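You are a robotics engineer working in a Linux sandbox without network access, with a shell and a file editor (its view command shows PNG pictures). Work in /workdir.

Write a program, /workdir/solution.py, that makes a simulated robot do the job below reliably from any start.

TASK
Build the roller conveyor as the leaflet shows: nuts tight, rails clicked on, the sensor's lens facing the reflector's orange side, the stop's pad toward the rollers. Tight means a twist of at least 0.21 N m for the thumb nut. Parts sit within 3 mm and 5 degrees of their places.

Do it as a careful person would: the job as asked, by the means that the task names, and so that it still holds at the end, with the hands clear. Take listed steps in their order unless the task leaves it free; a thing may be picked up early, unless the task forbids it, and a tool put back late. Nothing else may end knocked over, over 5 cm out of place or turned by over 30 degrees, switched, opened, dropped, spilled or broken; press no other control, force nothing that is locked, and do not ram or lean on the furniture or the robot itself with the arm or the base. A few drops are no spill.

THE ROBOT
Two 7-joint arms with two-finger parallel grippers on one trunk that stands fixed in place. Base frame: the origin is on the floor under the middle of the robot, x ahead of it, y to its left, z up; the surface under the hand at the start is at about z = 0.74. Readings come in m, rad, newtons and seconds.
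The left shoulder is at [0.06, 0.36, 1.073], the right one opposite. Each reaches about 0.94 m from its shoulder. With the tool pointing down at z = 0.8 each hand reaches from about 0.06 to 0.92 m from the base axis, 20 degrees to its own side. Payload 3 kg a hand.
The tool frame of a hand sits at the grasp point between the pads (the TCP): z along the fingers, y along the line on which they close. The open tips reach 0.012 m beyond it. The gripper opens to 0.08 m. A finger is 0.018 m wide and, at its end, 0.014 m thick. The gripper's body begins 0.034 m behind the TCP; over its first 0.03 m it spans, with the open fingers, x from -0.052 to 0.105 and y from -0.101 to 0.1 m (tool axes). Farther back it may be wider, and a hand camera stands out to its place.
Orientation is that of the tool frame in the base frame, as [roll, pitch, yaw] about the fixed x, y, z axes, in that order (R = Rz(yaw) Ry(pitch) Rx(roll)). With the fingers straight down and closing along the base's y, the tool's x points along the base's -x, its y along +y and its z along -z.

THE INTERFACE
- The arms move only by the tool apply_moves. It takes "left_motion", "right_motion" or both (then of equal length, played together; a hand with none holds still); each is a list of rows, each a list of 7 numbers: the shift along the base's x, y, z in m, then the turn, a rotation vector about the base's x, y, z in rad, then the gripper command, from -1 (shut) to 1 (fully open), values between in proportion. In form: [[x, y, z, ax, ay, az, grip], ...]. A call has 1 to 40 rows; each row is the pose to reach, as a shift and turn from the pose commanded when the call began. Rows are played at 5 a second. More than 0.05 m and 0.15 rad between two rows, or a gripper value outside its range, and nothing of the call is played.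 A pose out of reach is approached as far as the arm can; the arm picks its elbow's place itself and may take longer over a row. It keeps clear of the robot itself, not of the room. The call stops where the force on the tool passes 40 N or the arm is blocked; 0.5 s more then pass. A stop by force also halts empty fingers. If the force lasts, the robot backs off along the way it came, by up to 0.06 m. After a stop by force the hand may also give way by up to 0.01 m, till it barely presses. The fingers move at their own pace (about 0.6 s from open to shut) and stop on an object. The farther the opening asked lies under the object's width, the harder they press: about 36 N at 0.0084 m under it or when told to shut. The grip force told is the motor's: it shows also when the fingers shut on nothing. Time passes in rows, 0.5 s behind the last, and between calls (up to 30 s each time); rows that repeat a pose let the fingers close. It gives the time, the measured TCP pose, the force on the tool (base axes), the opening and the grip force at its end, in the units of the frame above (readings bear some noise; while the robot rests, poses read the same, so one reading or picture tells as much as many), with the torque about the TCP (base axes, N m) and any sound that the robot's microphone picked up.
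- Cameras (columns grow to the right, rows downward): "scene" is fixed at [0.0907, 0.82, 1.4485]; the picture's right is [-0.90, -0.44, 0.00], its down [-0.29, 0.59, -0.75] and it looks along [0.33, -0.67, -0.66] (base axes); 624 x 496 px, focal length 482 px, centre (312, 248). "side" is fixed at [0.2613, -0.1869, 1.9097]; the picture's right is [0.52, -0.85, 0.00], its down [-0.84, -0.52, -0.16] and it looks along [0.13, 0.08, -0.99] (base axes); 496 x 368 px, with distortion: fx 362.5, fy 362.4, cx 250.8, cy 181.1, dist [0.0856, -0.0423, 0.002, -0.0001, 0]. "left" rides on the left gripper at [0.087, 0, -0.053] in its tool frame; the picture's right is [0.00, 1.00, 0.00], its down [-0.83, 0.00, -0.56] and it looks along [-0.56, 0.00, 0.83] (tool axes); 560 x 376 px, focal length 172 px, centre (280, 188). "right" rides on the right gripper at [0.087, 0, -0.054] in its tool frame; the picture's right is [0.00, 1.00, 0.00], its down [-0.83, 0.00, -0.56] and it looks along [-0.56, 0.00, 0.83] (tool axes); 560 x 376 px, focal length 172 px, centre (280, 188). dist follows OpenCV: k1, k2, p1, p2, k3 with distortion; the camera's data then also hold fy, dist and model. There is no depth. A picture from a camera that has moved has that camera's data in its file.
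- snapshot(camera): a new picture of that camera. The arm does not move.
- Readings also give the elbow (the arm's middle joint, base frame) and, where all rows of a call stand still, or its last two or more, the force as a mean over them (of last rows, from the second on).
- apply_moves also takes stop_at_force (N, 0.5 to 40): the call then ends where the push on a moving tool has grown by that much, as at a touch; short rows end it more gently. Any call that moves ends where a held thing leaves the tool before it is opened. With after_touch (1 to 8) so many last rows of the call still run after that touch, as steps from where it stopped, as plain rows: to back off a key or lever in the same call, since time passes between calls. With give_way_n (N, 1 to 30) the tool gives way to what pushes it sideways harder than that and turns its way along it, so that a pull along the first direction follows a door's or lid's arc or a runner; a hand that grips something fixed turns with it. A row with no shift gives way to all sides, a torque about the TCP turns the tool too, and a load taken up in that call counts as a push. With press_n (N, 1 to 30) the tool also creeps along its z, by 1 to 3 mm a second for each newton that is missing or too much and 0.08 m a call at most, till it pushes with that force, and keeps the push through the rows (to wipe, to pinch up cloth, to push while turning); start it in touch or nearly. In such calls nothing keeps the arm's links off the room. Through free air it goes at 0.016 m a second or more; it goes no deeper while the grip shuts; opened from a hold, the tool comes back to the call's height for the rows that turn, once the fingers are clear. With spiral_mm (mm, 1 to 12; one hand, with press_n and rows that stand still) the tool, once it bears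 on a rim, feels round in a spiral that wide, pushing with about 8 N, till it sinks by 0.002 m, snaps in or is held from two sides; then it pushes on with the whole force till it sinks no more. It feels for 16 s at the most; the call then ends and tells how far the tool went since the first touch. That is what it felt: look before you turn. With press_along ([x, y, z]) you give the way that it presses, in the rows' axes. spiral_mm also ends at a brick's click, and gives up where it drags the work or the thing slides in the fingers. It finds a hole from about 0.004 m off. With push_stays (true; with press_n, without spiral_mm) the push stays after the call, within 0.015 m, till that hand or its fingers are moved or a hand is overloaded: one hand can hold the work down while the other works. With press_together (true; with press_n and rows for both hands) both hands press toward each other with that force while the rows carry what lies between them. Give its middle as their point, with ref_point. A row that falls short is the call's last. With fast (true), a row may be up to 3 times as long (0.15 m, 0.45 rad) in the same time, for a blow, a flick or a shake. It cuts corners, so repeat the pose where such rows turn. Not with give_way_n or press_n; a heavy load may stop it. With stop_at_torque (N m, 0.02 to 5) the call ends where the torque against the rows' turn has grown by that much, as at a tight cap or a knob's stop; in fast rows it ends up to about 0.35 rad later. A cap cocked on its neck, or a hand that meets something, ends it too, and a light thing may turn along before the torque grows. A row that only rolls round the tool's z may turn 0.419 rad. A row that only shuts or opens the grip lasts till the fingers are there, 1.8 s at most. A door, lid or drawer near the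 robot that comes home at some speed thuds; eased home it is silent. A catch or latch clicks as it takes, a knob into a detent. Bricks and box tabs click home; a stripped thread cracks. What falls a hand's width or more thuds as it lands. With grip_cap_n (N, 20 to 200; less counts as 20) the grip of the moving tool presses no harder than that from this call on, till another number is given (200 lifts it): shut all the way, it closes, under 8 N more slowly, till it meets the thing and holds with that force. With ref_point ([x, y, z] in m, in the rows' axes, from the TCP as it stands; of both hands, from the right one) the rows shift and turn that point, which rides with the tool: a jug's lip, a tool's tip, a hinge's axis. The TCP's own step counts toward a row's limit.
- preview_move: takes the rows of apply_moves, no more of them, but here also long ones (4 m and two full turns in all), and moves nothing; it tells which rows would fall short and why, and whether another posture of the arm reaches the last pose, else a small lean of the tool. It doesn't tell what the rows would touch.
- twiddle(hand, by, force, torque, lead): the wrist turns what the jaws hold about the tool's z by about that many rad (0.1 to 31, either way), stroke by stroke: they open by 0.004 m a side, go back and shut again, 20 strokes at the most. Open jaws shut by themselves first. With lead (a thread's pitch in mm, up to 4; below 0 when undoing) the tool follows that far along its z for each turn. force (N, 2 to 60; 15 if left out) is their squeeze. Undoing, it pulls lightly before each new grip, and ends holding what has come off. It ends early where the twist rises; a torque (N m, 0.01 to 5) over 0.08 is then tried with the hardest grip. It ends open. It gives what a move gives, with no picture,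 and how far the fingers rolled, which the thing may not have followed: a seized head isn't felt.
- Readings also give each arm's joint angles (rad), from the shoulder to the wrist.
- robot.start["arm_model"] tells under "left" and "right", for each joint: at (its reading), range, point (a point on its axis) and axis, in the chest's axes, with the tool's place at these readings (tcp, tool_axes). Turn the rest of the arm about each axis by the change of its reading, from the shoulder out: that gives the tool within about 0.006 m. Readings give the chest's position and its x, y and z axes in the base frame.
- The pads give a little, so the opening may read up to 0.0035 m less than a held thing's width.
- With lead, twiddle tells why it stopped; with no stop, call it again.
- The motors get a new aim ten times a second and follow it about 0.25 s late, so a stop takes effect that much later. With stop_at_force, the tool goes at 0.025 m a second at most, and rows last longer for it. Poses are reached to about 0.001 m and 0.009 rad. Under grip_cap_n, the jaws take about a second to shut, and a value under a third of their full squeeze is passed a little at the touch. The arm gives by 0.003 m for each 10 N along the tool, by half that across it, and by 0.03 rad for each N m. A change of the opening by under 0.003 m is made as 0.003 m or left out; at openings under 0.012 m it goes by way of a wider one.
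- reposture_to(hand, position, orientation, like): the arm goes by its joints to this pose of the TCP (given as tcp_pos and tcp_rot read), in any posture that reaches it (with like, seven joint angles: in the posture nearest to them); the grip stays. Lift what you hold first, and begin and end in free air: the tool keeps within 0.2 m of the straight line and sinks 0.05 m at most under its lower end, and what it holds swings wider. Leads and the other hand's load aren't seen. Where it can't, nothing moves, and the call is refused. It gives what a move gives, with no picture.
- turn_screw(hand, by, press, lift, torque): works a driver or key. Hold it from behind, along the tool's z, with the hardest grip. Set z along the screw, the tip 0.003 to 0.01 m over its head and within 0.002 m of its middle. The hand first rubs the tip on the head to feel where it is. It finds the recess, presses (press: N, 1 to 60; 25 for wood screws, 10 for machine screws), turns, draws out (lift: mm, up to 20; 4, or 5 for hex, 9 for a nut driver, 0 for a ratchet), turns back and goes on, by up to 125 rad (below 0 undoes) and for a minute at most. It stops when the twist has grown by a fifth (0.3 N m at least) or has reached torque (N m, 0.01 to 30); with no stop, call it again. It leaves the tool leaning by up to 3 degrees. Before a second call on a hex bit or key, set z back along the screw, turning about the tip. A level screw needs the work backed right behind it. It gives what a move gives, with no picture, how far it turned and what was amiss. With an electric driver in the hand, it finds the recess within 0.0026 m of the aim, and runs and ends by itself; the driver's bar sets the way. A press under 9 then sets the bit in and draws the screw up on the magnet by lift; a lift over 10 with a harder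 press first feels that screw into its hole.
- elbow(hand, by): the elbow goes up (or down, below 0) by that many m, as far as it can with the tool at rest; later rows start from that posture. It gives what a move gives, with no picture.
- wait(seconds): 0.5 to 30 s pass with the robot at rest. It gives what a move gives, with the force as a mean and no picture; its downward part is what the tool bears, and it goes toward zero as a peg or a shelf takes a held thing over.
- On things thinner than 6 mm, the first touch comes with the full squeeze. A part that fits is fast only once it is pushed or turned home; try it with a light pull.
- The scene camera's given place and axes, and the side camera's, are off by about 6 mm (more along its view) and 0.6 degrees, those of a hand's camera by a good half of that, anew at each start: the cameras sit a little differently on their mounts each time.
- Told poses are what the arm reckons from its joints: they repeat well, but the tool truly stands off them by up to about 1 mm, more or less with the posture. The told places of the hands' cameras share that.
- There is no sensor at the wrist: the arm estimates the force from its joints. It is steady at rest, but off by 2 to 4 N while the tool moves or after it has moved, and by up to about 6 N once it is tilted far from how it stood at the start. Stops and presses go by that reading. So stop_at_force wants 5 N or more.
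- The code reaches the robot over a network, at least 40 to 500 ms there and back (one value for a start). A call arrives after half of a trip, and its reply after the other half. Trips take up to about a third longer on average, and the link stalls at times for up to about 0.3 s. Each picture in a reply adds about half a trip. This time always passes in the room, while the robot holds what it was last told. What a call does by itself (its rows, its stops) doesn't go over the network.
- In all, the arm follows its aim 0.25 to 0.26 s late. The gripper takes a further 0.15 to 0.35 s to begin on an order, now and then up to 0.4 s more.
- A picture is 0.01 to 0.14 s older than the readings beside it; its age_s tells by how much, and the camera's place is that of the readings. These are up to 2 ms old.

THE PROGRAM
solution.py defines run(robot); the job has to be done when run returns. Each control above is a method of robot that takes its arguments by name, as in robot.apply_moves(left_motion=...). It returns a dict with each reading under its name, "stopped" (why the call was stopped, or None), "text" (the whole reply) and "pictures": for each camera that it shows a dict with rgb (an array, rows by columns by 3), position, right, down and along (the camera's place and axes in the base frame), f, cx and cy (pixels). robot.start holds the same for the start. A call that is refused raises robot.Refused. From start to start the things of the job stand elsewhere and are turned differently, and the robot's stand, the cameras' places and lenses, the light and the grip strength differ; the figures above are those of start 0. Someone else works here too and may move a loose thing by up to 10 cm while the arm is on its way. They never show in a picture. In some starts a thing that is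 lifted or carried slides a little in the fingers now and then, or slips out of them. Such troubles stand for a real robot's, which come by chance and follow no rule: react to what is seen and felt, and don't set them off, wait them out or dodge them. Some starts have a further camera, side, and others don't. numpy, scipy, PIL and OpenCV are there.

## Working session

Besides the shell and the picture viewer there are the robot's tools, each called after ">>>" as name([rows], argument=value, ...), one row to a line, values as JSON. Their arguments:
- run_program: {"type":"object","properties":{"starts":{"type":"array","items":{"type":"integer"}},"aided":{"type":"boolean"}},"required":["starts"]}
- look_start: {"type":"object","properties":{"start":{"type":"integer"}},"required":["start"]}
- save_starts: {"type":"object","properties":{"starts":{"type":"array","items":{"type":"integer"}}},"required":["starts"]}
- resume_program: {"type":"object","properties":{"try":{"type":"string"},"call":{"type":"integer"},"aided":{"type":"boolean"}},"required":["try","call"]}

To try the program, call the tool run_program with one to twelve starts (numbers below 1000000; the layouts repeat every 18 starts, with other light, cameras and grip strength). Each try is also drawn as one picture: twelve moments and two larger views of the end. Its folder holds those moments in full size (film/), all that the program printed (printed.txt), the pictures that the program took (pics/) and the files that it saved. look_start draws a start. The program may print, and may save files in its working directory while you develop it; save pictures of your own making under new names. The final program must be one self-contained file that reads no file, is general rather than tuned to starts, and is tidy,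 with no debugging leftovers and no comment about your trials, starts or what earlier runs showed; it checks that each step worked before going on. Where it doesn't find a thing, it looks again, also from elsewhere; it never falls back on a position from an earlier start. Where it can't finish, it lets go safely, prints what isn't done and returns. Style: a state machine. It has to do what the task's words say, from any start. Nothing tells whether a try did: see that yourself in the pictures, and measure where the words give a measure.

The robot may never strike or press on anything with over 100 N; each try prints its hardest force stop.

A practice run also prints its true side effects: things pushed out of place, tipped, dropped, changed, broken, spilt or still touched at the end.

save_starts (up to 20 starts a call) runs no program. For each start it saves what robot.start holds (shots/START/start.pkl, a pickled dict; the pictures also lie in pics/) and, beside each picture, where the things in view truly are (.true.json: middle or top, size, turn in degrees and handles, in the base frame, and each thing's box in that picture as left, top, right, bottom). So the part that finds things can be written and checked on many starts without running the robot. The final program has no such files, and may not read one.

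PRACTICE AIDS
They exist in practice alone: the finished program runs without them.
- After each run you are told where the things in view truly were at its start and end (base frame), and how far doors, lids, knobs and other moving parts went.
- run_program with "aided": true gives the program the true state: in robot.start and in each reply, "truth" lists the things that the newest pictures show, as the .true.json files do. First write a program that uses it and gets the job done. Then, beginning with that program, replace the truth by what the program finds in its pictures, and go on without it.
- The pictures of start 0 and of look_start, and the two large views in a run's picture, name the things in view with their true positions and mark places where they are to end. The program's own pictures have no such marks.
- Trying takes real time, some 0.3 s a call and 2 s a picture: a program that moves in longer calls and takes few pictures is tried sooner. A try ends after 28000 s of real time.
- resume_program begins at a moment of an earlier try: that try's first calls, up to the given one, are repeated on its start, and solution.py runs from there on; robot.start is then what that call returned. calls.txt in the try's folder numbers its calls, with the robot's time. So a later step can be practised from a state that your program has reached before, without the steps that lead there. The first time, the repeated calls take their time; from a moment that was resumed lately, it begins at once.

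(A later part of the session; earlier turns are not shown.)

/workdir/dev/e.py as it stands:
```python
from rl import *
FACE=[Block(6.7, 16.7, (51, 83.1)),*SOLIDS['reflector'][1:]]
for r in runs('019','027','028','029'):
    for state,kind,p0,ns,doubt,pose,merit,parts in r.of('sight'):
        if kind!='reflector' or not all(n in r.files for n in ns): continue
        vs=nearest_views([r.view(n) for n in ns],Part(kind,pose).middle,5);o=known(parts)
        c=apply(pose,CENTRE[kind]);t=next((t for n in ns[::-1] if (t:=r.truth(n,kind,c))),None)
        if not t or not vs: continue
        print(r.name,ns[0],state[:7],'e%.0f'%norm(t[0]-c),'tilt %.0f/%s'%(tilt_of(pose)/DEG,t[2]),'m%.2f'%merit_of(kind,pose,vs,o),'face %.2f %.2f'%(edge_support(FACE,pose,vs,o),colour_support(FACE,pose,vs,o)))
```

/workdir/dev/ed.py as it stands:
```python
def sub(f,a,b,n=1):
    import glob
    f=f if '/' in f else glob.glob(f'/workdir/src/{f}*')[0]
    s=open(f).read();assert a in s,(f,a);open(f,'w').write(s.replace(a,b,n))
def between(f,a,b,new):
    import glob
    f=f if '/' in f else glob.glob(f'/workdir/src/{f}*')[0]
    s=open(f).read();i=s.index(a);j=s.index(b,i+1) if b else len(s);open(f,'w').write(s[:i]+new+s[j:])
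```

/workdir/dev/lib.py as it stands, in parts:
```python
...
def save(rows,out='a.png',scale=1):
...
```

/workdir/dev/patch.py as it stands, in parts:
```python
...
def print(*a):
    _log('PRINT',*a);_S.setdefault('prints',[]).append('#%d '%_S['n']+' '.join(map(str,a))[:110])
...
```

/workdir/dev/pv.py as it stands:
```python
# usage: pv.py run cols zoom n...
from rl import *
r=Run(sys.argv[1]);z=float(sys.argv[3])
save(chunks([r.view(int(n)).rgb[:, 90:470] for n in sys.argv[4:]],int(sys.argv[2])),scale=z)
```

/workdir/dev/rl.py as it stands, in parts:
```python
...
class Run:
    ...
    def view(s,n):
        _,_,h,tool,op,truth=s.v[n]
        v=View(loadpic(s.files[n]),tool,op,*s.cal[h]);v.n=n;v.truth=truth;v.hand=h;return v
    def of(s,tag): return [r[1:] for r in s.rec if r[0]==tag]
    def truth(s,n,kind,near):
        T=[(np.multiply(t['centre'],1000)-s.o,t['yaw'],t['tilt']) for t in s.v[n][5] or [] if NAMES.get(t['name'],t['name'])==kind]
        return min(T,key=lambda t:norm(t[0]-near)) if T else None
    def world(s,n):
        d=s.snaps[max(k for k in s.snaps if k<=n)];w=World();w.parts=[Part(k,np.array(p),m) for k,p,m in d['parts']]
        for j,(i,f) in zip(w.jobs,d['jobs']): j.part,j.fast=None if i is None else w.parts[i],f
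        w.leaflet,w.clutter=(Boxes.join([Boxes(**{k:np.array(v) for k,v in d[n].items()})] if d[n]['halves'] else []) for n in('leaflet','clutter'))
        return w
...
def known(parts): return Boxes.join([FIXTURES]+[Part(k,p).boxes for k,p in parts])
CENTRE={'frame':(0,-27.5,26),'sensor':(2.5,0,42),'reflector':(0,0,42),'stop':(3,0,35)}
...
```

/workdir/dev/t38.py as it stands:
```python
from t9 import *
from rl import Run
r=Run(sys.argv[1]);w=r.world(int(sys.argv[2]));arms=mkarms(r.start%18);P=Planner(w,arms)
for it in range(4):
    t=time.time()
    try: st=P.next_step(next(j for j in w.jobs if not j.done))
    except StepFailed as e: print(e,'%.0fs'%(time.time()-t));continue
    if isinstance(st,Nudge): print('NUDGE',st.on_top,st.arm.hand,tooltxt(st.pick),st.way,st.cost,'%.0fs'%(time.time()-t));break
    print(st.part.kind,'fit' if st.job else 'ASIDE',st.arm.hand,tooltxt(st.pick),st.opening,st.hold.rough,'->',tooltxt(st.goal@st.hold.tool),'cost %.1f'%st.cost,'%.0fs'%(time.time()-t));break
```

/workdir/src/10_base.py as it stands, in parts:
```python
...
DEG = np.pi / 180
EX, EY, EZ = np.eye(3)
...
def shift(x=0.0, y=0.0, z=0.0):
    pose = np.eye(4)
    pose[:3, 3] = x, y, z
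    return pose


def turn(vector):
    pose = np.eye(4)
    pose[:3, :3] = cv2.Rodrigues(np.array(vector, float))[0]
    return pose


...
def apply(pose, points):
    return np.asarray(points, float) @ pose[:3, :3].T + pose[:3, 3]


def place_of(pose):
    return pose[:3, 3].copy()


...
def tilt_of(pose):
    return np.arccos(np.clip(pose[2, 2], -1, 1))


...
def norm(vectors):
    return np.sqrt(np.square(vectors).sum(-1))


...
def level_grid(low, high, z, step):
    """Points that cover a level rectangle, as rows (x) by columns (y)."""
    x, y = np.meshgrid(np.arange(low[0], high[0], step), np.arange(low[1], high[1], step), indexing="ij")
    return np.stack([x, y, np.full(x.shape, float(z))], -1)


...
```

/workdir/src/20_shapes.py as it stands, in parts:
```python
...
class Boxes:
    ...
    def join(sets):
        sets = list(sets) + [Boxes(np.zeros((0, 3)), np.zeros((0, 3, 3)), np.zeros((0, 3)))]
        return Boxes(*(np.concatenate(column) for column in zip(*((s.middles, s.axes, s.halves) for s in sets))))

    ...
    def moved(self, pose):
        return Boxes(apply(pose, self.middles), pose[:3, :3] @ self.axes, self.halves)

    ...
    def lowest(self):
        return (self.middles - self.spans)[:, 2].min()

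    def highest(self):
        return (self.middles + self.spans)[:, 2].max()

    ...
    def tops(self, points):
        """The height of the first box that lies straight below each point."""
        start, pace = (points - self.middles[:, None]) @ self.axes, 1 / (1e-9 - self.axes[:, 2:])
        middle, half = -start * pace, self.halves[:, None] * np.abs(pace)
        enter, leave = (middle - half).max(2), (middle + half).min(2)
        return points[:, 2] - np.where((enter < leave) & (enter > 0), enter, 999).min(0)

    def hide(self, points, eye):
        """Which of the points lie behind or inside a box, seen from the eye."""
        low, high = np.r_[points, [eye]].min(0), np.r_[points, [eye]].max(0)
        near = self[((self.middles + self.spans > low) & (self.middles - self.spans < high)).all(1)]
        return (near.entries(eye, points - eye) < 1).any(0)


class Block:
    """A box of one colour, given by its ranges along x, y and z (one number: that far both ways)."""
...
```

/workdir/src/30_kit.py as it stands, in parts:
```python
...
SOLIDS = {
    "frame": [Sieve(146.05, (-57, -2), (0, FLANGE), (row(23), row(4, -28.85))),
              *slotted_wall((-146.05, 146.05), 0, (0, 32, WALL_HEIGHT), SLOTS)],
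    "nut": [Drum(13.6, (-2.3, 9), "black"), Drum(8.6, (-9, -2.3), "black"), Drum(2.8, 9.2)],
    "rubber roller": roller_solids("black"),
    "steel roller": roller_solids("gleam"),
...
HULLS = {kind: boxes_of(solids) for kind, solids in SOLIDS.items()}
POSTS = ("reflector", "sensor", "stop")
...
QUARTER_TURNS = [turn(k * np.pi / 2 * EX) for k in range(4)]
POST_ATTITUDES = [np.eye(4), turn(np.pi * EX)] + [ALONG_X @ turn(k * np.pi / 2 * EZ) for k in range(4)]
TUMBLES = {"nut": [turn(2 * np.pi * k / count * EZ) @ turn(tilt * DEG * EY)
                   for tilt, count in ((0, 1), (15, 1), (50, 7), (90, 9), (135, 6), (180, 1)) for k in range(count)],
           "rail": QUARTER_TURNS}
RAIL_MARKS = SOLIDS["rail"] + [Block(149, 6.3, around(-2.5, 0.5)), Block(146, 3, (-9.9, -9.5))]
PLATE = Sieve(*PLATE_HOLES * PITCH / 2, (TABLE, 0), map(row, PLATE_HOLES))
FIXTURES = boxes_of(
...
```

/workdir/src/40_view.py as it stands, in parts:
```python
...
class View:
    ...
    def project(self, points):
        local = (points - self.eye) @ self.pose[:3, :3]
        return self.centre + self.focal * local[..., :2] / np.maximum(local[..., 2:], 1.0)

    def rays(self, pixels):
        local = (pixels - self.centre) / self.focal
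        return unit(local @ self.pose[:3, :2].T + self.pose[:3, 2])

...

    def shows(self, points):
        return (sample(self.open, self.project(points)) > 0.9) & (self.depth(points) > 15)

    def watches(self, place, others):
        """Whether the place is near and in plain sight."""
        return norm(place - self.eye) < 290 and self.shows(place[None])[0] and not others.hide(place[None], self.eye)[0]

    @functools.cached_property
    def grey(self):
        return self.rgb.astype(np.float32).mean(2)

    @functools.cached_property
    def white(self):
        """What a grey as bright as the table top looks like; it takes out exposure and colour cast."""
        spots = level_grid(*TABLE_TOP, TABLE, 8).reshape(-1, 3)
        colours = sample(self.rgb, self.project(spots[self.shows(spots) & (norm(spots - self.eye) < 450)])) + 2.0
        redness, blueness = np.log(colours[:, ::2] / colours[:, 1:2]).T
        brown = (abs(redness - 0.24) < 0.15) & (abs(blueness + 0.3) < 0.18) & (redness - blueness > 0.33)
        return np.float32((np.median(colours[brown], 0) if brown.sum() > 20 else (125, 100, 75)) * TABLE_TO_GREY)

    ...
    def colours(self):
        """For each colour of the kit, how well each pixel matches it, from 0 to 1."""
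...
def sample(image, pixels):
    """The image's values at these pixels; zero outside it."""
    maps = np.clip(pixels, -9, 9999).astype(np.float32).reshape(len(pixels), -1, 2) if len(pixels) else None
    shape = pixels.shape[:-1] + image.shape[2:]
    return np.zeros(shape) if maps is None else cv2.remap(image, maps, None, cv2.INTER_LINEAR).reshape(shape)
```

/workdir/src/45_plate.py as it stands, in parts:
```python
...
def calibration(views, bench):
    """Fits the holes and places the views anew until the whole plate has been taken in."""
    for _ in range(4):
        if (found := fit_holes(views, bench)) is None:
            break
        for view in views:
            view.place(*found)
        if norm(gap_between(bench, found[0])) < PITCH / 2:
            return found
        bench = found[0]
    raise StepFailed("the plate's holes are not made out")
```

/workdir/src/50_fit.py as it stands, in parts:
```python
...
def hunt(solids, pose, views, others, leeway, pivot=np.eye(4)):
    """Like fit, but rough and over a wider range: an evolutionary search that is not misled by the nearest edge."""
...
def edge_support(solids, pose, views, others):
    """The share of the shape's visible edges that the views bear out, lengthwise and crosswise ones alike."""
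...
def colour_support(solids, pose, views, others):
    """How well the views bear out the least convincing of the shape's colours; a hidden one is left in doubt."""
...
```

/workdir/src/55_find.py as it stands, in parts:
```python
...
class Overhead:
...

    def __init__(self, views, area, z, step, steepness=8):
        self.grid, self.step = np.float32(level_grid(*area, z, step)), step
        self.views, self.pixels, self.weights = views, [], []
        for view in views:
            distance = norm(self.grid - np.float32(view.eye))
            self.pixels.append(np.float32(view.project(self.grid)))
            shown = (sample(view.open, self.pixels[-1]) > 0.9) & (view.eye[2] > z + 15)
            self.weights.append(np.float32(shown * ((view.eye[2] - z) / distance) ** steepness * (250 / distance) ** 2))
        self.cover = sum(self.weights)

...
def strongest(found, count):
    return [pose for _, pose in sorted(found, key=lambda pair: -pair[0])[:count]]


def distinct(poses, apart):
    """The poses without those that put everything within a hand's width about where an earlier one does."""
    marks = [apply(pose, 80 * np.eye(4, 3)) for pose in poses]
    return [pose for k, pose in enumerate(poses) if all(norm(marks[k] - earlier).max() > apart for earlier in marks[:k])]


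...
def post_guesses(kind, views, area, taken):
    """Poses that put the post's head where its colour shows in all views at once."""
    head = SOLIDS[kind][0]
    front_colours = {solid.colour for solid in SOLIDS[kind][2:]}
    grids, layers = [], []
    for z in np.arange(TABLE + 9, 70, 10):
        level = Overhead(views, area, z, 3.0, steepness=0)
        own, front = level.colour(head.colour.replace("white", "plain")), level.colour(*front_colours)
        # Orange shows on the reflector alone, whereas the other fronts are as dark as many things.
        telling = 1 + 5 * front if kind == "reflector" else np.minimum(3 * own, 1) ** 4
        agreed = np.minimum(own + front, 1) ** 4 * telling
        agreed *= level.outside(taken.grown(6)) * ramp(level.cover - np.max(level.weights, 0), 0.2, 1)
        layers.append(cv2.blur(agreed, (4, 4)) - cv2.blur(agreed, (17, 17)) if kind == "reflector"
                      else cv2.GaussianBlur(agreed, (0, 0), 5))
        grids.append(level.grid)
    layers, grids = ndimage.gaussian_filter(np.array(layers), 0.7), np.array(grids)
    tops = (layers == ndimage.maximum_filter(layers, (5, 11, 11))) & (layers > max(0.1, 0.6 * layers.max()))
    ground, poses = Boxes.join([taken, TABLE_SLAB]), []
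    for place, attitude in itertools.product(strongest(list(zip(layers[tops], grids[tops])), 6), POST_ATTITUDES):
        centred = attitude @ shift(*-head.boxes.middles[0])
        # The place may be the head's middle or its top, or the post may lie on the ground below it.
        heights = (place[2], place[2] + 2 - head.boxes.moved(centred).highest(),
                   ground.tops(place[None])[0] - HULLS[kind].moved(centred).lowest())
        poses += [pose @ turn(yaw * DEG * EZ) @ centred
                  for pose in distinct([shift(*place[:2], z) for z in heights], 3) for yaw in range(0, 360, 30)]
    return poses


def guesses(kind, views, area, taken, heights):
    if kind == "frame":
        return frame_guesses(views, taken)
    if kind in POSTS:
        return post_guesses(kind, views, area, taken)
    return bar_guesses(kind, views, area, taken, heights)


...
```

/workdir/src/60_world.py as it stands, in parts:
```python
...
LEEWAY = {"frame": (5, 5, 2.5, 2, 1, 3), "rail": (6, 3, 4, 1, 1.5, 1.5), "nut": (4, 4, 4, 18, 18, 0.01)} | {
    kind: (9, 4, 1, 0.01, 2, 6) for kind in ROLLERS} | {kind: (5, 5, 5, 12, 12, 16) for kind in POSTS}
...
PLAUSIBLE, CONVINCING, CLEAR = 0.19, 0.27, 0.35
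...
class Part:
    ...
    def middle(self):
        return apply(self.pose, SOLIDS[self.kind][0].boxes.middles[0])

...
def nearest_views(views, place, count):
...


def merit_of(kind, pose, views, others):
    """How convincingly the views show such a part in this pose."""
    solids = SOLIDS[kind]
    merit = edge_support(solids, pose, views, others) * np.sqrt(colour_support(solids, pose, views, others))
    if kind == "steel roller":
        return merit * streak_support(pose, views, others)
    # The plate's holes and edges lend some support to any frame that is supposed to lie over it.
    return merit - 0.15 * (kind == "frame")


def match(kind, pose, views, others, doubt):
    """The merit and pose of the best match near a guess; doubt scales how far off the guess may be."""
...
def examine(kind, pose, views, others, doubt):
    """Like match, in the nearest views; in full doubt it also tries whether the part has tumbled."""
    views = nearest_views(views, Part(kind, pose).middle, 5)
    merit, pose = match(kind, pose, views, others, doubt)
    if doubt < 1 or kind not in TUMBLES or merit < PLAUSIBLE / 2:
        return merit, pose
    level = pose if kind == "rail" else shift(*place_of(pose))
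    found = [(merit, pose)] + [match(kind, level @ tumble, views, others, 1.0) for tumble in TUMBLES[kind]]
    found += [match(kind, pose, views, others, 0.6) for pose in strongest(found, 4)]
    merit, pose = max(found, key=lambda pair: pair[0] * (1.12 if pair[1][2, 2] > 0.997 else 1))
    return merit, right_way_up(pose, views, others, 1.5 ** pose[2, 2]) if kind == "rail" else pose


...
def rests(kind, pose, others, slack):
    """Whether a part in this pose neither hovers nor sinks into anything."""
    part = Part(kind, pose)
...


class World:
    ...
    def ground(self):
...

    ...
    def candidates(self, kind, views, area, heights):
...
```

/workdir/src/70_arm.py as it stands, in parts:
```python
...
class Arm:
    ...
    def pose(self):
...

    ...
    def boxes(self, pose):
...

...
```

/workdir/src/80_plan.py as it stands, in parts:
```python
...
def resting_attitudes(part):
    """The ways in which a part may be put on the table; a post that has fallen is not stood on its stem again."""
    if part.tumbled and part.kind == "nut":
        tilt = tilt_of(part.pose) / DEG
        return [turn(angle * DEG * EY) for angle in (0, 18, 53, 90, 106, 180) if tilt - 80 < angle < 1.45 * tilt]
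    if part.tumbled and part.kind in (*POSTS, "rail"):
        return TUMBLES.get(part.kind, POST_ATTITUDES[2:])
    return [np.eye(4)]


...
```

```bash
cd /workdir/dev; python3 e.py | sort -t' ' -k4.2n | paste - - | cut -c1-130
```

```text
019_0 93 approac e0 tilt 0/0 m0.50 face 0.65 0.60	027_30 190 check e0 tilt 0/0 m0.57 face 0.65 0.98
027_30 371 approac e0 tilt 0/0 m0.48 face 0.62 0.60	027_39 552 approac e0 tilt 0/0 m0.46 face 0.60 0.60
027_39 653 inspect e0 tilt 0/0 m0.52 face 0.62 0.96	028_33 149 approac e0 tilt 0/0 m0.44 face 0.60 0.60
028_33 374 approac e0 tilt 0/0 m0.50 face 0.64 0.60	028_33 60 take_st e0 tilt 0/0 m0.45 face 0.60 0.60
028_34 391 approac e0 tilt 0/0 m0.38 face 0.51 0.60	028_34 403 check e0 tilt 0/0 m0.37 face 0.52 0.60
028_35 457 inspect e0 tilt 0/0 m0.46 face 0.57 0.88	028_36 381 approac e0 tilt 0/0 m0.43 face 0.56 0.60
028_42 368 approac e0 tilt 0/0 m0.39 face 0.56 0.60	028_42 440 inspect e0 tilt 0/0 m0.45 face 0.58 0.84
029_56 441 approac e0 tilt 0/0 m0.42 face 0.56 0.60	029_56 546 inspect e0 tilt 0/0 m0.46 face 0.57 0.89
029_57 552 search e0 tilt 0/0 m0.32 face 0.44 0.60	029_57 562 search e0 tilt 0/0 m0.37 face 0.52 0.60
029_57 603 search e0 tilt 0/0 m0.34 face 0.47 0.60	029_57 804 inspect e0 tilt 0/0 m0.03 face 0.48 0.01
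029_57 817 inspect e0 tilt 0/0 m0.05 face 0.49 0.01	029_57 844 inspect e0 tilt 0/0 m0.45 face 0.57 0.84
019_0 105 check e1 tilt 0/0 m0.49 face 0.68 0.60	019_0 165 inspect e1 tilt 0/0 m0.51 face 0.60 0.97
019_6 146 search e1 tilt 0/0 m0.36 face 0.54 0.60	019_6 172 search_ e1 tilt 0/0 m0.40 face 0.54 0.60
019_6 218 search e1 tilt 0/0 m0.46 face 0.56 0.88	019_6 266 search e1 tilt 1/0 m0.44 face 0.53 0.94
019_6 272 search e1 tilt 0/0 m0.47 face 0.56 0.95	019_6 278 search e1 tilt 1/0 m0.50 face 0.60 0.94
019_6 346 search e1 tilt 0/0 m0.49 face 0.58 0.96	019_6 352 search e1 tilt 0/0 m0.47 face 0.56 0.95
027_30 178 approac e1 tilt 0/0 m0.45 face 0.53 0.99	027_30 384 check e1 tilt 0/0 m0.54 face 0.71 0.60
027_30 425 inspect e1 tilt 0/0 m0.45 face 0.59 0.82	027_31 402 approac e1 tilt 0/0 m0.53 face 0.69 0.60
027_31 414 check e1 tilt 0/0 m0.44 face 0.58 0.60	027_31 449 inspect e1 tilt 0/0 m0.52 face 0.62 0.94
027_39 371 search e1 tilt 0/0 m0.36 face 0.55 0.52	027_39 564 check e1 tilt 0/0 m0.38 face 0.54 0.60
027_46 402 approac e1 tilt 0/0 m0.27 face 0.38 0.60	027_46 447 inspect e1 tilt 0/0 m0.42 face 0.53 0.85
027_47 384 approac e1 tilt 0/0 m0.43 face 0.60 0.60	027_47 396 check e1 tilt 0/0 m0.34 face 0.47 0.60
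027_47 430 inspect e1 tilt 0/0 m0.51 face 0.60 0.97	028_32 381 approac e1 tilt 0/0 m0.38 face 0.50 0.60
028_32 428 inspect e1 tilt 0/0 m0.52 face 0.63 0.93	028_33 161 check e1 tilt 0/0 m0.49 face 0.64 0.60
028_33 387 check e1 tilt 0/0 m0.36 face 0.51 0.60	028_33 458 inspect e1 tilt 0/0 m0.49 face 0.60 0.89
028_35 237 search e1 tilt 1/0 m0.48 face 0.53 0.95	028_35 410 approac e1 tilt 1/0 m0.50 face 0.57 0.99
028_35 422 check e1 tilt 0/0 m0.50 face 0.59 0.90	028_36 393 check e1 tilt 0/0 m0.40 face 0.53 0.60
028_42 380 check e1 tilt 0/0 m0.32 face 0.44 0.60	028_42 76 search e1 tilt 0/0 m0.42 face 0.51 0.86
029_54 253 search e1 tilt 0/0 m0.50 face 0.66 0.60	029_54 339 search e1 tilt 0/0 m0.39 face 0.52 0.60
029_54 445 approac e1 tilt 0/0 m0.44 face 0.58 0.60	029_55 123 approac e1 tilt 0/0 m0.54 face 0.62 0.98
029_55 135 check e1 tilt 0/0 m0.57 face 0.67 0.93	029_55 437 search e1 tilt 0/0 m0.44 face 0.55 0.77
029_55 554 approac e1 tilt 0/0 m0.44 face 0.61 0.60	029_55 664 inspect e1 tilt 0/0 m0.48 face 0.57 0.94
029_56 461 approac e1 tilt 105/104 m0.30 face 0.54 0.60	029_56 473 check e1 tilt 90/90 m0.53 face 0.68 0.60
029_56 478 approac e1 tilt 89/90 m0.42 face 0.57 0.60	029_56 491 check e1 tilt 0/0 m0.42 face 0.57 0.60
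029_57 352 search e1 tilt 0/0 m0.35 face 0.49 0.60	029_57 597 search e1 tilt 0/0 m0.32 face 0.45 0.60
029_57 677 approac e1 tilt 0/0 m0.41 face 0.54 0.60	029_57 694 approac e1 tilt 0/0 m0.24 face 0.50 0.60
029_57 707 check e1 tilt 0/0 m0.30 face 0.56 0.60	029_57 828 approac e1 tilt 0/0 m0.41 face 0.55 0.60
029_57 841 check e1 tilt 0/0 m0.52 face 0.67 0.60	029_58 461 approac e1 tilt 90/90 m0.45 face 0.60 0.60
029_58 474 check e1 tilt 0/0 m0.36 face 0.50 0.60	029_58 477 approac e1 tilt 0/0 m0.34 face 0.51 0.60
029_58 730 inspect e1 tilt 0/0 m0.48 face 0.58 0.93	029_61 483 approac e1 tilt 0/0 m0.37 face 0.51 0.60
019_4 127 approac e2 tilt 0/0 m0.37 face 0.49 0.60	019_6 194 search e2 tilt 0/0 m0.40 face 0.55 0.60
027_46 414 check e2 tilt 0/0 m0.38 face 0.50 0.60	028_32 393 check e2 tilt 0/0 m0.37 face 0.50 0.60
019_4 49 take_st e3 tilt 0/0 m0.33 face 0.45 0.60	029_61 499 search e9 tilt 2/17 m0.21 face 0.24 0.94
029_61 506 approac e9 tilt 2/17 m0.19 face 0.27 0.60	029_61 521 search e10 tilt 0/99 m0.02 face 0.20 0.02
029_61 519 check e16 tilt 0/99 m0.19 face 0.27 0.60	029_55 565 search e34 tilt 0/0 m0.01 face 0.15 0.01
029_61 493 search e39 tilt 1/17 m0.01 face 0.14 0.01	029_58 185 search e57 tilt 0/90 m0.02 face 0.16 0.02
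029_58 179 search e58 tilt 0/90 m0.05 face 0.16 0.60	029_58 487 search e62 tilt 0/0 m0.01 face 0.15 0.01
029_57 687 search e67 tilt 0/0 m0.01 face 0.14 0.01	019_4 137 search e81 tilt 0/99 m0.03 face 0.16 0.05
029_56 454 search e143 tilt 1/104 m0.01 face 0.12 0.01	029_61 580 search_ e161 tilt 140/99 m0.10 face 0.14 0.60
019_4 192 search_ e213 tilt 91/99 m0.14 face 0.19 0.60	029_61 652 search_ e243 tilt 0/99 m0.13 face 0.20 0.60
029_61 672 search_ e268 tilt 120/99 m0.11 face 0.15 0.60	019_4 157 search_ e294 tilt 84/99 m0.02 face 0.15 0.03
029_61 645 search_ e294 tilt 97/99 m0.17 face 0.24 0.60	019_4 242 search_ e329 tilt 81/99 m0.11 face 0.15 0.60
029_61 639 search_ e368 tilt 110/99 m0.18 face 0.27 0.60	029_61 613 search_ e426 tilt 113/99 m0.13 face 0.17 0.60
029_61 619 search_ e439 tilt 141/99 m0.13 face 0.19 0.60	029_61 556 search_ e474 tilt 91/99 m0.11 face 0.19 0.60
029_61 601 search_ e599 tilt 88/99 m0.10 face 0.13 0.60	029_61 607 search_ e617 tilt 97/99 m0.17 face 0.22 0.60
```

```bash
cd /workdir/dev; cp -r ../src /tmp/src_029; cat > d.py <<'E'
from ed import *
sub('30','''           "rail": QUARTER_TURNS}
''','''           "rail": QUARTER_TURNS} | dict.fromkeys(POSTS, POST_LEANS)
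''')
sub('30','''TUMBLES = {''','''POST_LEANS = [shift(z=67) @ turn(15 * DEG * axis) @ shift(z=-67) for axis in (EX, -EX, EY, -EY)]
TUMBLES = {''')
sub('30','''PLATE = Sieve''','''SHADED_REFLECTOR = [Block(6.7, 16.7, (51, 83.1))] + SOLIDS["reflector"][1:]
PLATE = Sieve''')
sub('60','''    # The plate's holes and edges lend''','''    if kind == "reflector" and (face := colour_support(SHADED_REFLECTOR, pose, views, others)) > 0.7:
        # Its orange face tells it even where its sides are too shaded to look white.
        return max(merit, face * edge_support(SHADED_REFLECTOR, pose, views, others))
    # The plate's holes and edges lend''')
sub('60','''    if doubt < 1 or kind not in TUMBLES or merit < PLAUSIBLE / 2:
        return merit, pose
    level = pose if kind == "rail" else shift(*place_of(pose))
''','''    may_lean = pose[2, 2] > 0.9 and 0.8 * PLAUSIBLE < merit < CLEAR
    if doubt < 1 or kind not in TUMBLES or merit < PLAUSIBLE / 2 or kind in POSTS and not may_lean:
        return merit, pose
    level = shift(*place_of(pose)) if kind == "nut" else pose
''')
sub('80','''        return TUMBLES.get(part.kind, POST_ATTITUDES[2:])''','''        return QUARTER_TURNS if part.kind == "rail" else POST_ATTITUDES[2:]''')
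E
python3 d.py
cat > t45.py <<'E'
# replay given post searches: t45.py run:kind[:maxcount] ...
from rl import *
for a in sys.argv[1:]:
    name,K,*mx=a.split(':');r=Run(name);k=0
    for ns,area,heights,parts in r.of('find'):
        if any(p[0]==K for p in parts) or len(ns)>20 or not all(n in r.files for n in ns): continue
        k+=1
        if k>int(mx[0] if mx else 4): break
        V=[r.view(n) for n in ns];w=r.world(max(ns[0],min(r.snaps)));w.parts=[Part(*p) for p in parts];t0=time.process_time()
        C=w.candidates(K,V,area,heights);out=[];seen=[]
        for m,p in C:
            c=apply(p,CENTRE[K])
            if all(norm(c-q)>8 for q in seen):
                seen.append(c);t=next((t for n in ns[::-1] if (t:=r.truth(n,K,c))),None)
                out.append('m%.2f t%.0f/%s e%s'%(m,tilt_of(p)/DEG,t and t[2],t and round(norm(t[0]-c))))
        print(r.name,ns[0],len(ns),K,' | '.join(out[:3]),'%.0fs'%(time.process_time()-t0),flush=True)
E
python3 t45.py 029_54:reflector:3 019_4:reflector:4 & python3 t45.py 029_61:reflector:5 > /tmp/o2; wait; cat /tmp/o2
```

```text
029_54 456 3 reflector m0.46 t90/90 e1 | m0.45 t90/90 e49 | m0.38 t87/90 e36 5s
029_54 462 7 reflector m0.39 t90/90 e1 | m0.36 t89/90 e49 | m0.33 t89/90 e34 5s
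029_54 462 14 reflector m0.38 t90/90 e1 | m0.36 t90/90 e49 | m0.24 t91/90 e33 9s
019_4 5 20 reflector m0.28 t0/0 e1 | m0.15 t179/0 e217 | m0.13 t90/0 e660 47s
019_4 137 3 reflector m0.33 t99/99 e1 | m0.17 t79/99 e11 | m0.15 t0/99 e83 27s
019_4 143 7 reflector m0.21 t97/99 e293 | m0.19 t90/99 e277 | m0.19 t179/99 e278 23s
019_4 157 3 reflector m0.18 t91/99 e307 | m0.17 t95/99 e310 | m0.17 t179/99 e309 19s
029_61 493 3 reflector m0.59 t17/17 e1 | m0.18 t179/17 e15 | m0.16 t91/17 e25 7s
029_61 499 3 reflector m0.59 t16/17 e0 | m0.17 t71/17 e38 | m0.17 t84/17 e52 8s
029_61 521 3 reflector m0.15 t91/99 e8 | m0.15 t86/99 e171 | m0.14 t99/99 e171 34s
029_61 527 7 reflector m0.15 t93/99 e7 | m0.14 t91/99 e30 | m0.13 t180/99 e162 12s
029_61 527 14 reflector m0.26 t86/99 e476 | m0.19 t89/99 e479 | m0.18 t83/99 e564 36s
```

```bash
cd /workdir/dev; cat > d.py <<'E'
from ed import *
sub('60','face * edge_support(SHADED_REFLECTOR, pose','face * edge_support(SHADED_REFLECTOR[:2], pose')
E
python3 d.py; python3 t45.py 029_54:reflector:3 019_4:reflector:2 & python3 t45.py 029_61:reflector:2 029_58:reflector:4 029_56:reflector:3 > /tmp/o2; wait; cat /tmp/o2;  python3 pv.py 029_61 4 1 527 529 531 539 542 544 567 569
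```

```text
029_54 456 3 reflector m0.44 t90/90 e1 | m0.40 t90/90 e49 | m0.31 t87/90 e35 4s
029_54 462 7 reflector m0.38 t90/90 e1 | m0.33 t89/90 e49 | m0.30 t90/90 e34 5s
029_54 462 14 reflector m0.36 t90/90 e1 | m0.32 t90/90 e49 | m0.21 t91/90 e33 9s
019_4 5 20 reflector m0.28 t0/0 e1 | m0.15 t179/0 e217 | m0.13 t90/0 e660 46s
019_4 137 3 reflector m0.33 t99/99 e1 | m0.17 t79/99 e11 | m0.15 t0/99 e83 29s
029_61 493 3 reflector m0.54 t17/17 e1 | m0.18 t179/17 e15 | m0.16 t91/17 e25 7s
029_61 499 3 reflector m0.54 t16/17 e0 | m0.17 t71/17 e38 | m0.17 t84/17 e52 7s
029_58 185 3 reflector m0.35 t90/90 e0 | m0.26 t94/90 e36 | m0.19 t96/90 e199 26s
029_58 487 3 reflector m0.59 t0/0 e1 | m0.43 t89/0 e35 | m0.14 t80/0 e27 7s
029_56 454 3 reflector m0.42 t104/104 e1 | m0.25 t84/104 e35 | m0.22 t96/104 e35 35sTraceback (most recent call last):
  File "/workdir/dev/pv.py", line 4, in <module>
    save(chunks([r.view(int(n)).rgb[:, 90:470] for n in sys.argv[4:]],int(sys.argv[2])),scale=z)
                 ~~~~~~^^^^^^^^
  File "/workdir/dev/rl.py", line 10, in view
    _,_,h,tool,op,truth=s.v[n]
                        ~~~^^^
KeyError: 567
```

```bash
cd /workdir/dev; cat > e.py <<'E'
from rl import *
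for name,rng,ns in (('029_61',(519,625),(521,523,525)),('019_4',(136,200),(137,139,141))):
    r=Run(name);w=r.world(rng[0]);w.parts=[p for p in w.parts if p.kind!='reflector'];o=w.known()
    t=r.truth(ns[0],'reflector',np.zeros(3));print(t)
    V=[r.view(n) for n in r.v if rng[0]<n<rng[1]]
    best=[]
    for flip in (0,np.pi):
        p=shift(*t[0])@turn(99*DEG*EX)@turn(flip*EZ)@shift(z=-42)
        best.append(examine('reflector',p,V,o,.5))
    m,p=max(best,key=lambda b:b[0]);print(m,Part('reflector',p).middle)
    for v in nearest_views(V,Part('reflector',p).middle,10): print(v.n,v.eye.round(),'%.2f'%merit_of('reflector',p,[v],o),o.hide(Part('reflector',p).middle[None],v.eye))
    print(merit_of('reflector',p,[r.view(n) for n in ns],o))
E
python3 e.py
```

```text
(array([ 60. , 164. ,  26.3]), 90.0, 99)
0.3897241942333684 [ 59.54 139.48  22.66]
582 [ 73. 122. 171.] 0.43 [False]
521 [ 14.  94. 171.] 0.36 [ True]
529 [ 71. 106. 192.] 0.31 [False]
568 [ 30. 101. 192.] 0.27 [False]
523 [-50. 169. 171.] 0.19 [ True]
525 [ 15. 244. 171.] 0.30 [False]
527 [-20.  58. 192.] 0.37 [ True]
566 [-14.  46. 192.] 0.36 [ True]
570 [ 73. 258. 192.] 0.37 [False]
531 [ 20. 308. 192.] 0.27 [False]
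0.34657065185598196
(array([ 42. , 166. ,  24.3]), 0.0, 99)
0.07498811417540918 [ 41.96 142.06  20.99]
145 [  7. 103. 200.] 0.07 [False]
137 [-45. 101. 178.] 0.12 [False]
194 [ 35.  12. 170.] 0.05 [False]
141 [-45. 252. 178.] 0.09 [False]
147 [ 28. 282. 200.] 0.08 [False]
139 [-109.  177.  179.] 0.14 [False]
164 [-16.   3. 191.] 0.06 [False]
199 [-50.  16. 200.] 0.07 [False]
178 [-45. -36. 191.] 0.08 [False]
161 [-206.   53.  178.] 0.13 [False]
0.11484328786113943
```

```bash
cd /workdir/dev; cat > e.py <<'E'
from rl import *
r=Run('029_61');w=r.world(519);w.parts=[p for p in w.parts if p.kind!='reflector'];o=w.known();g=w.ground()
for ns in ((521,523,525),(527,529,531,533,535,537,539)):
    V=[r.view(n) for n in ns]
    P=post_guesses('reflector',V,np.array([[-110,0],[230,340]]),o)
    print(sorted({tuple(Part('reflector',p).middle.round().astype(int).tolist()[:2]) for p in P}))
    P=[p for p in P if norm(Part('reflector',p).middle[:2]-(60,139))<30]
    print(sorted({tuple(Part('reflector',p).middle.round().astype(int).tolist()) for p in P}))
    R=sorted([examine('reflector',p,V,o,1.) for p in P if rests('reflector',p,g,16)],key=lambda b:-b[0])
    for m,p in R[:8]:
        vs=nearest_views(V,Part('reflector',p).middle,5)
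        h=hunt(SOLIDS['reflector'],p,vs,o,LEEWAY['reflector']);m2,p2=match('reflector',h,vs,o,.4)
        L=max([match('reflector',p@l,vs,o,1.) for l in POST_LEANS],key=lambda b:b[0])
        print('%.2f'%m,Part('reflector',p).middle.round(),p[:3,2].round(1),p[:3,0].round(1),rests('reflector',p,g,6),'hunt %.2f'%m2,Part('reflector',p2).middle.round(),'lean %.2f'%L[0])
E
python3 e.py
```

```text
[(22, 159), (61, 198), (136, 126), (139, 75), (184, 99), (187, 123)]
[]
[(61, 192), (190, 99)]
[]
```

```bash
cd /workdir/dev; cp -r ../src /tmp/src_a; cat > d.py <<'E'
from ed import *
sub('40','''    @functools.cached_property
    def grey(self):''','''    def ranges(self, boxes):
        """For each pixel, how far the camera sees before one of the boxes is in the way."""
        pixels = level_grid((1.5, 1.5), self.open.shape, 0, 4)[..., 1::-1]
        entries = [boxes.entries(self.eye, self.rays(line)).min(0) for line in pixels]
        return cv2.resize(np.float32(np.minimum(entries, 999)), self.open.shape[::-1], interpolation=cv2.INTER_NEAREST)

    @functools.cached_property
    def grey(self):''')
sub('55','''step, steepness=8):''','''step, steepness=8, ranges=()):''')
sub('55','''        for view in views:
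            distance = norm(self.grid''','''        for view, sight in itertools.zip_longest(views, ranges):
            distance = norm(self.grid''')
sub('55','''            self.weights.append(''','''            shown &= sight is None or sample(sight, self.pixels[-1]) > distance
            self.weights.append(''')
sub('55','''    grids, layers = [], []
''','''    grids, layers, ranges = [], [], [view.ranges(taken) for view in views]
''')
sub('55','steepness=0)','steepness=0, ranges=ranges)')
E
python3 d.py; time python3 e.py
```

```text
[(22, 159), (61, 198), (136, 126), (139, 75), (184, 99), (187, 123)]
[]
[(61, 192), (190, 99)]
[]
real	0m5.373s
user	0m4.953s
sys	0m0.354s
```

```bash
cd /workdir/dev; cat > e2.py <<'E'
from rl import *
r=Run('029_61')
vs=[r.view(n) for n in (521,523,525,527,529,582)]
def crop(v,im):
    c=v.project(np.array([[60,150,22.]]))[0].astype(int);return cv2.resize(np.float32(im[c[1]-30:c[1]+30,c[0]-45:c[0]+45]),None,fx=2.7,fy=2.7,interpolation=cv2.INTER_NEAREST)
save([[crop(v,v.rgb) for v in vs],[crop(v,np.dstack([v.colours['orange'],v.colours['plain'],v.colours['white']])*255) for v in vs]])
E
python3 e2.py
```

```text
(no output)
```

View /workdir/v/a.png

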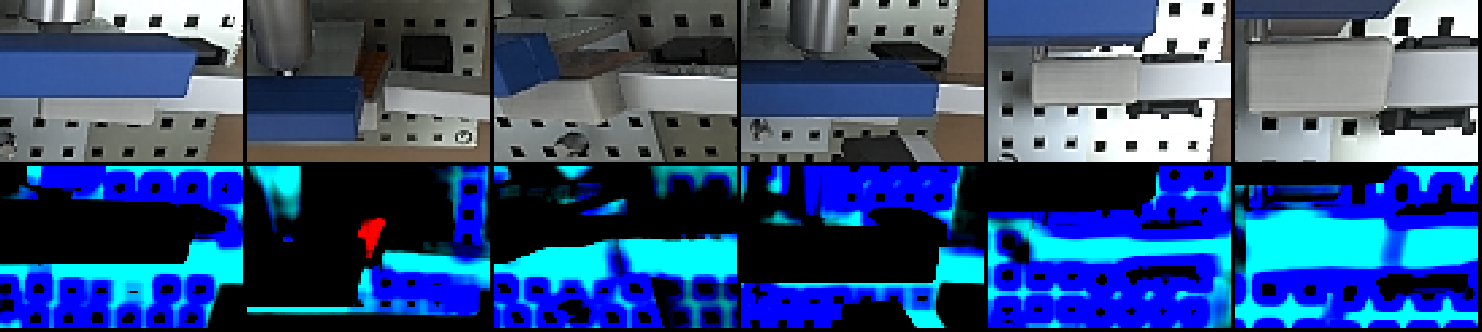

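```bash
cd /workdir/dev; cp /tmp/src_a/*.py ../src/; cat > d.py <<'E'
from ed import *
between('55','''    for place, attitude in itertools.product(strongest''','''def guesses(''','''    # A place may be the head's middle or, since a stem looks as white as the reflector, lie near the foot.
    ways = [attitude @ shift(*-head.boxes.middles[0]) for attitude in POST_ATTITUDES]
    ways += [attitude @ shift(z=-10) for attitude in POST_ATTITUDES[2:] if kind == "reflector"]
    for place, centred in itertools.product(strongest(list(zip(layers[tops], grids[tops])), 6), ways):
        # It may also be the top that shows there, or the post may lie on the ground below.
        heights = (place[2], place[2] + 2 - head.boxes.moved(centred).highest(),
                   ground.tops(place[None])[0] - HULLS[kind].moved(centred).lowest())
        poses += [pose @ turn(yaw * DEG * EZ) @ centred
                  for pose in distinct([shift(*place[:2], z) for z in heights], 3) for yaw in range(0, 360, 30)]
    return poses


''')
E
python3 d.py; time python3 e.py; python3 t45.py 029_61:reflector:5
```

```text
[(-35, 159), (-27, 130), (-27, 188), (-7, 110), (-7, 208), (4, 198), (12, 169), (12, 227), (22, 102), (22, 159), (22, 216), (32, 149), (32, 247), (51, 110), (51, 208), (61, 141), (61, 198), (61, 255), (71, 130), (71, 188), (79, 126), (79, 159), (82, 75), (87, 97), (87, 155), (90, 46), (90, 104), (90, 149), (90, 247), (107, 77), (107, 175), (110, 26), (110, 124), (110, 169), (110, 227), (118, 198), (127, 99), (130, 123), (135, 70), (135, 128), (136, 69), (136, 126), (136, 183), (138, 94), (138, 152), (139, 18), (139, 75), (139, 132), (155, 50), (155, 148), (158, 74), (158, 172), (165, 77), (165, 175), (168, 26), (168, 124), (184, 42), (184, 99), (184, 156), (185, 97), (185, 155), (187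, 66), (187, 123), (187, 180), (188, 46), (188, 104), (193, 126), (196, 75), (213, 50), (213, 148), (216, 74), (216, 172), (233, 70), (233, 128), (236, 94), (236, 152), (241, 99), (244, 123)]
[(32, 149, -6), (32, 149, 4), (32, 149, 22), (32, 149, 32), (32, 149, 36), (61, 141, -6), (61, 141, 4), (61, 141, 22), (61, 141, 32), (61, 141, 36), (71, 130, 7), (71, 130, 17), (71, 130, 52), (71, 130, 62), (71, 130, 66), (79, 126, -6), (79, 126, 4), (79, 126, 52), (79, 126, 62), (79, 126, 66), (79, 159, 7), (79, 159, 17), (79, 159, 52), (79, 159, 62), (79, 159, 66)]
0.28 [ 64. 140.  21.] [ 0.  -1.  -0.2] [-1.   0.  -0.3] True hunt 0.30 [ 64. 140.  22.] lean 0.32
0.28 [ 64. 140.  21.] [ 0.  -1.  -0.2] [ 1.  -0.   0.3] True hunt 0.30 [ 64. 140.  22.] lean 0.29
0.23 [ 65. 134.  16.] [-0.1 -1.   0.2] [-1.   0.  -0.2] False hunt 0.22 [ 65. 134.  15.] lean 0.30
0.22 [ 65. 134.  15.] [-0.1 -1.   0.2] [ 1.  -0.   0.2] False hunt 0.22 [ 65. 134.  15.] lean 0.28
0.21 [ 60. 139.  29.] [-0. -1. -0.] [ 0.3  0.  -1. ] True hunt 0.21 [ 62. 140.  22.] lean 0.21
0.19 [ 58. 140.  39.] [-0.1 -1.   0.1] [ 1.  -0.   0.3] True hunt 0.28 [ 64. 140.  22.] lean 0.19
0.19 [ 60. 140.  40.] [-0.  -1.   0.2] [-1.  -0.  -0.2] True hunt 0.30 [ 64. 140.  22.] lean 0.20
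0.17 [ 72. 131.   5.] [ 0.1 -1.   0.2] [-0.1 -0.2 -1. ] False hunt 0.17 [ 80. 131.   5.] lean 0.19
[(4, 192), (12, 163), (12, 221), (32, 143), (32, 241), (61, 135), (61, 192), (61, 249), (90, 143), (90, 241), (110, 163), (110, 221), (118, 192), (133, 99), (141, 70), (141, 128), (161, 50), (161, 148), (190, 42), (190, 99), (190, 156), (219, 50), (219, 148), (239, 70), (239, 128), (247, 99)]
[(32, 143, 7), (32, 143, 17), (32, 143, 22), (32, 143, 32), (32, 143, 36), (61, 135, 7), (61, 135, 17), (61, 135, 22), (61, 135, 32), (61, 135, 36), (90, 143, 7), (90, 143, 17), (90, 143, 22), (90, 143, 32), (90, 143, 36)]
0.31 [ 63. 139.  24.] [ 0.1 -1.  -0.1] [-1.  -0.  -0.2] True hunt 0.34 [ 60. 139.  23.] lean 0.24
0.30 [ 63. 139.  25.] [ 0.1 -1.  -0.1] [-1.  -0.  -0.2] True hunt 0.34 [ 60. 139.  23.] lean 0.26
0.30 [ 62. 138.  28.] [ 0.1 -1.  -0.1] [-1.  -0.  -0.1] True hunt 0.31 [ 60. 138.  25.] lean 0.28
0.30 [ 63. 139.  24.] [ 0.1 -1.  -0.1] [1.  0.  0.2] True hunt 0.30 [ 63. 139.  24.] lean 0.25
0.29 [ 63. 139.  25.] [ 0.1 -1.  -0.1] [1.  0.  0.2] True hunt 0.28 [ 63. 138.  26.] lean 0.26
0.23 [ 62. 138.  31.] [ 0. -1. -0.] [ 0.  0. -1.] True hunt 0.22 [ 62. 138.  31.] lean 0.22
0.23 [ 61. 138.  31.] [ 0. -1. -0.] [ 0.  0. -1.] True hunt 0.21 [ 61. 138.  31.] lean 0.23
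0.22 [ 62. 138.  33.] [ 0. -1.  0.] [1.  0.  0.1] True hunt 0.28 [ 63. 138.  26.] lean 0.28
029_61 493 3 reflector m0.54 t17/17 e1 | m0.20 t94/17 e31 | m0.17 t179/17 e14 11s
029_61 499 3 reflector m0.54 t16/17 e0 | m0.20 t105/17 e43 | m0.17 t84/17 e52 12s
029_61 521 3 reflector m0.30 t98/99 e3 | m0.19 t104/99 e70 | m0.18 t91/99 e81 52s
029_61 527 7 reflector m0.32 t97/99 e2 | m0.14 t91/99 e30 | m0.13 t97/99 e17 21s
029_61 527 14 reflector m0.35 t99/99 e0 | m0.21 t90/99 e474 | m0.19 t87/99 e19 56s
real	0m7.088s
user	0m6.649s
sys	0m0.137s
```

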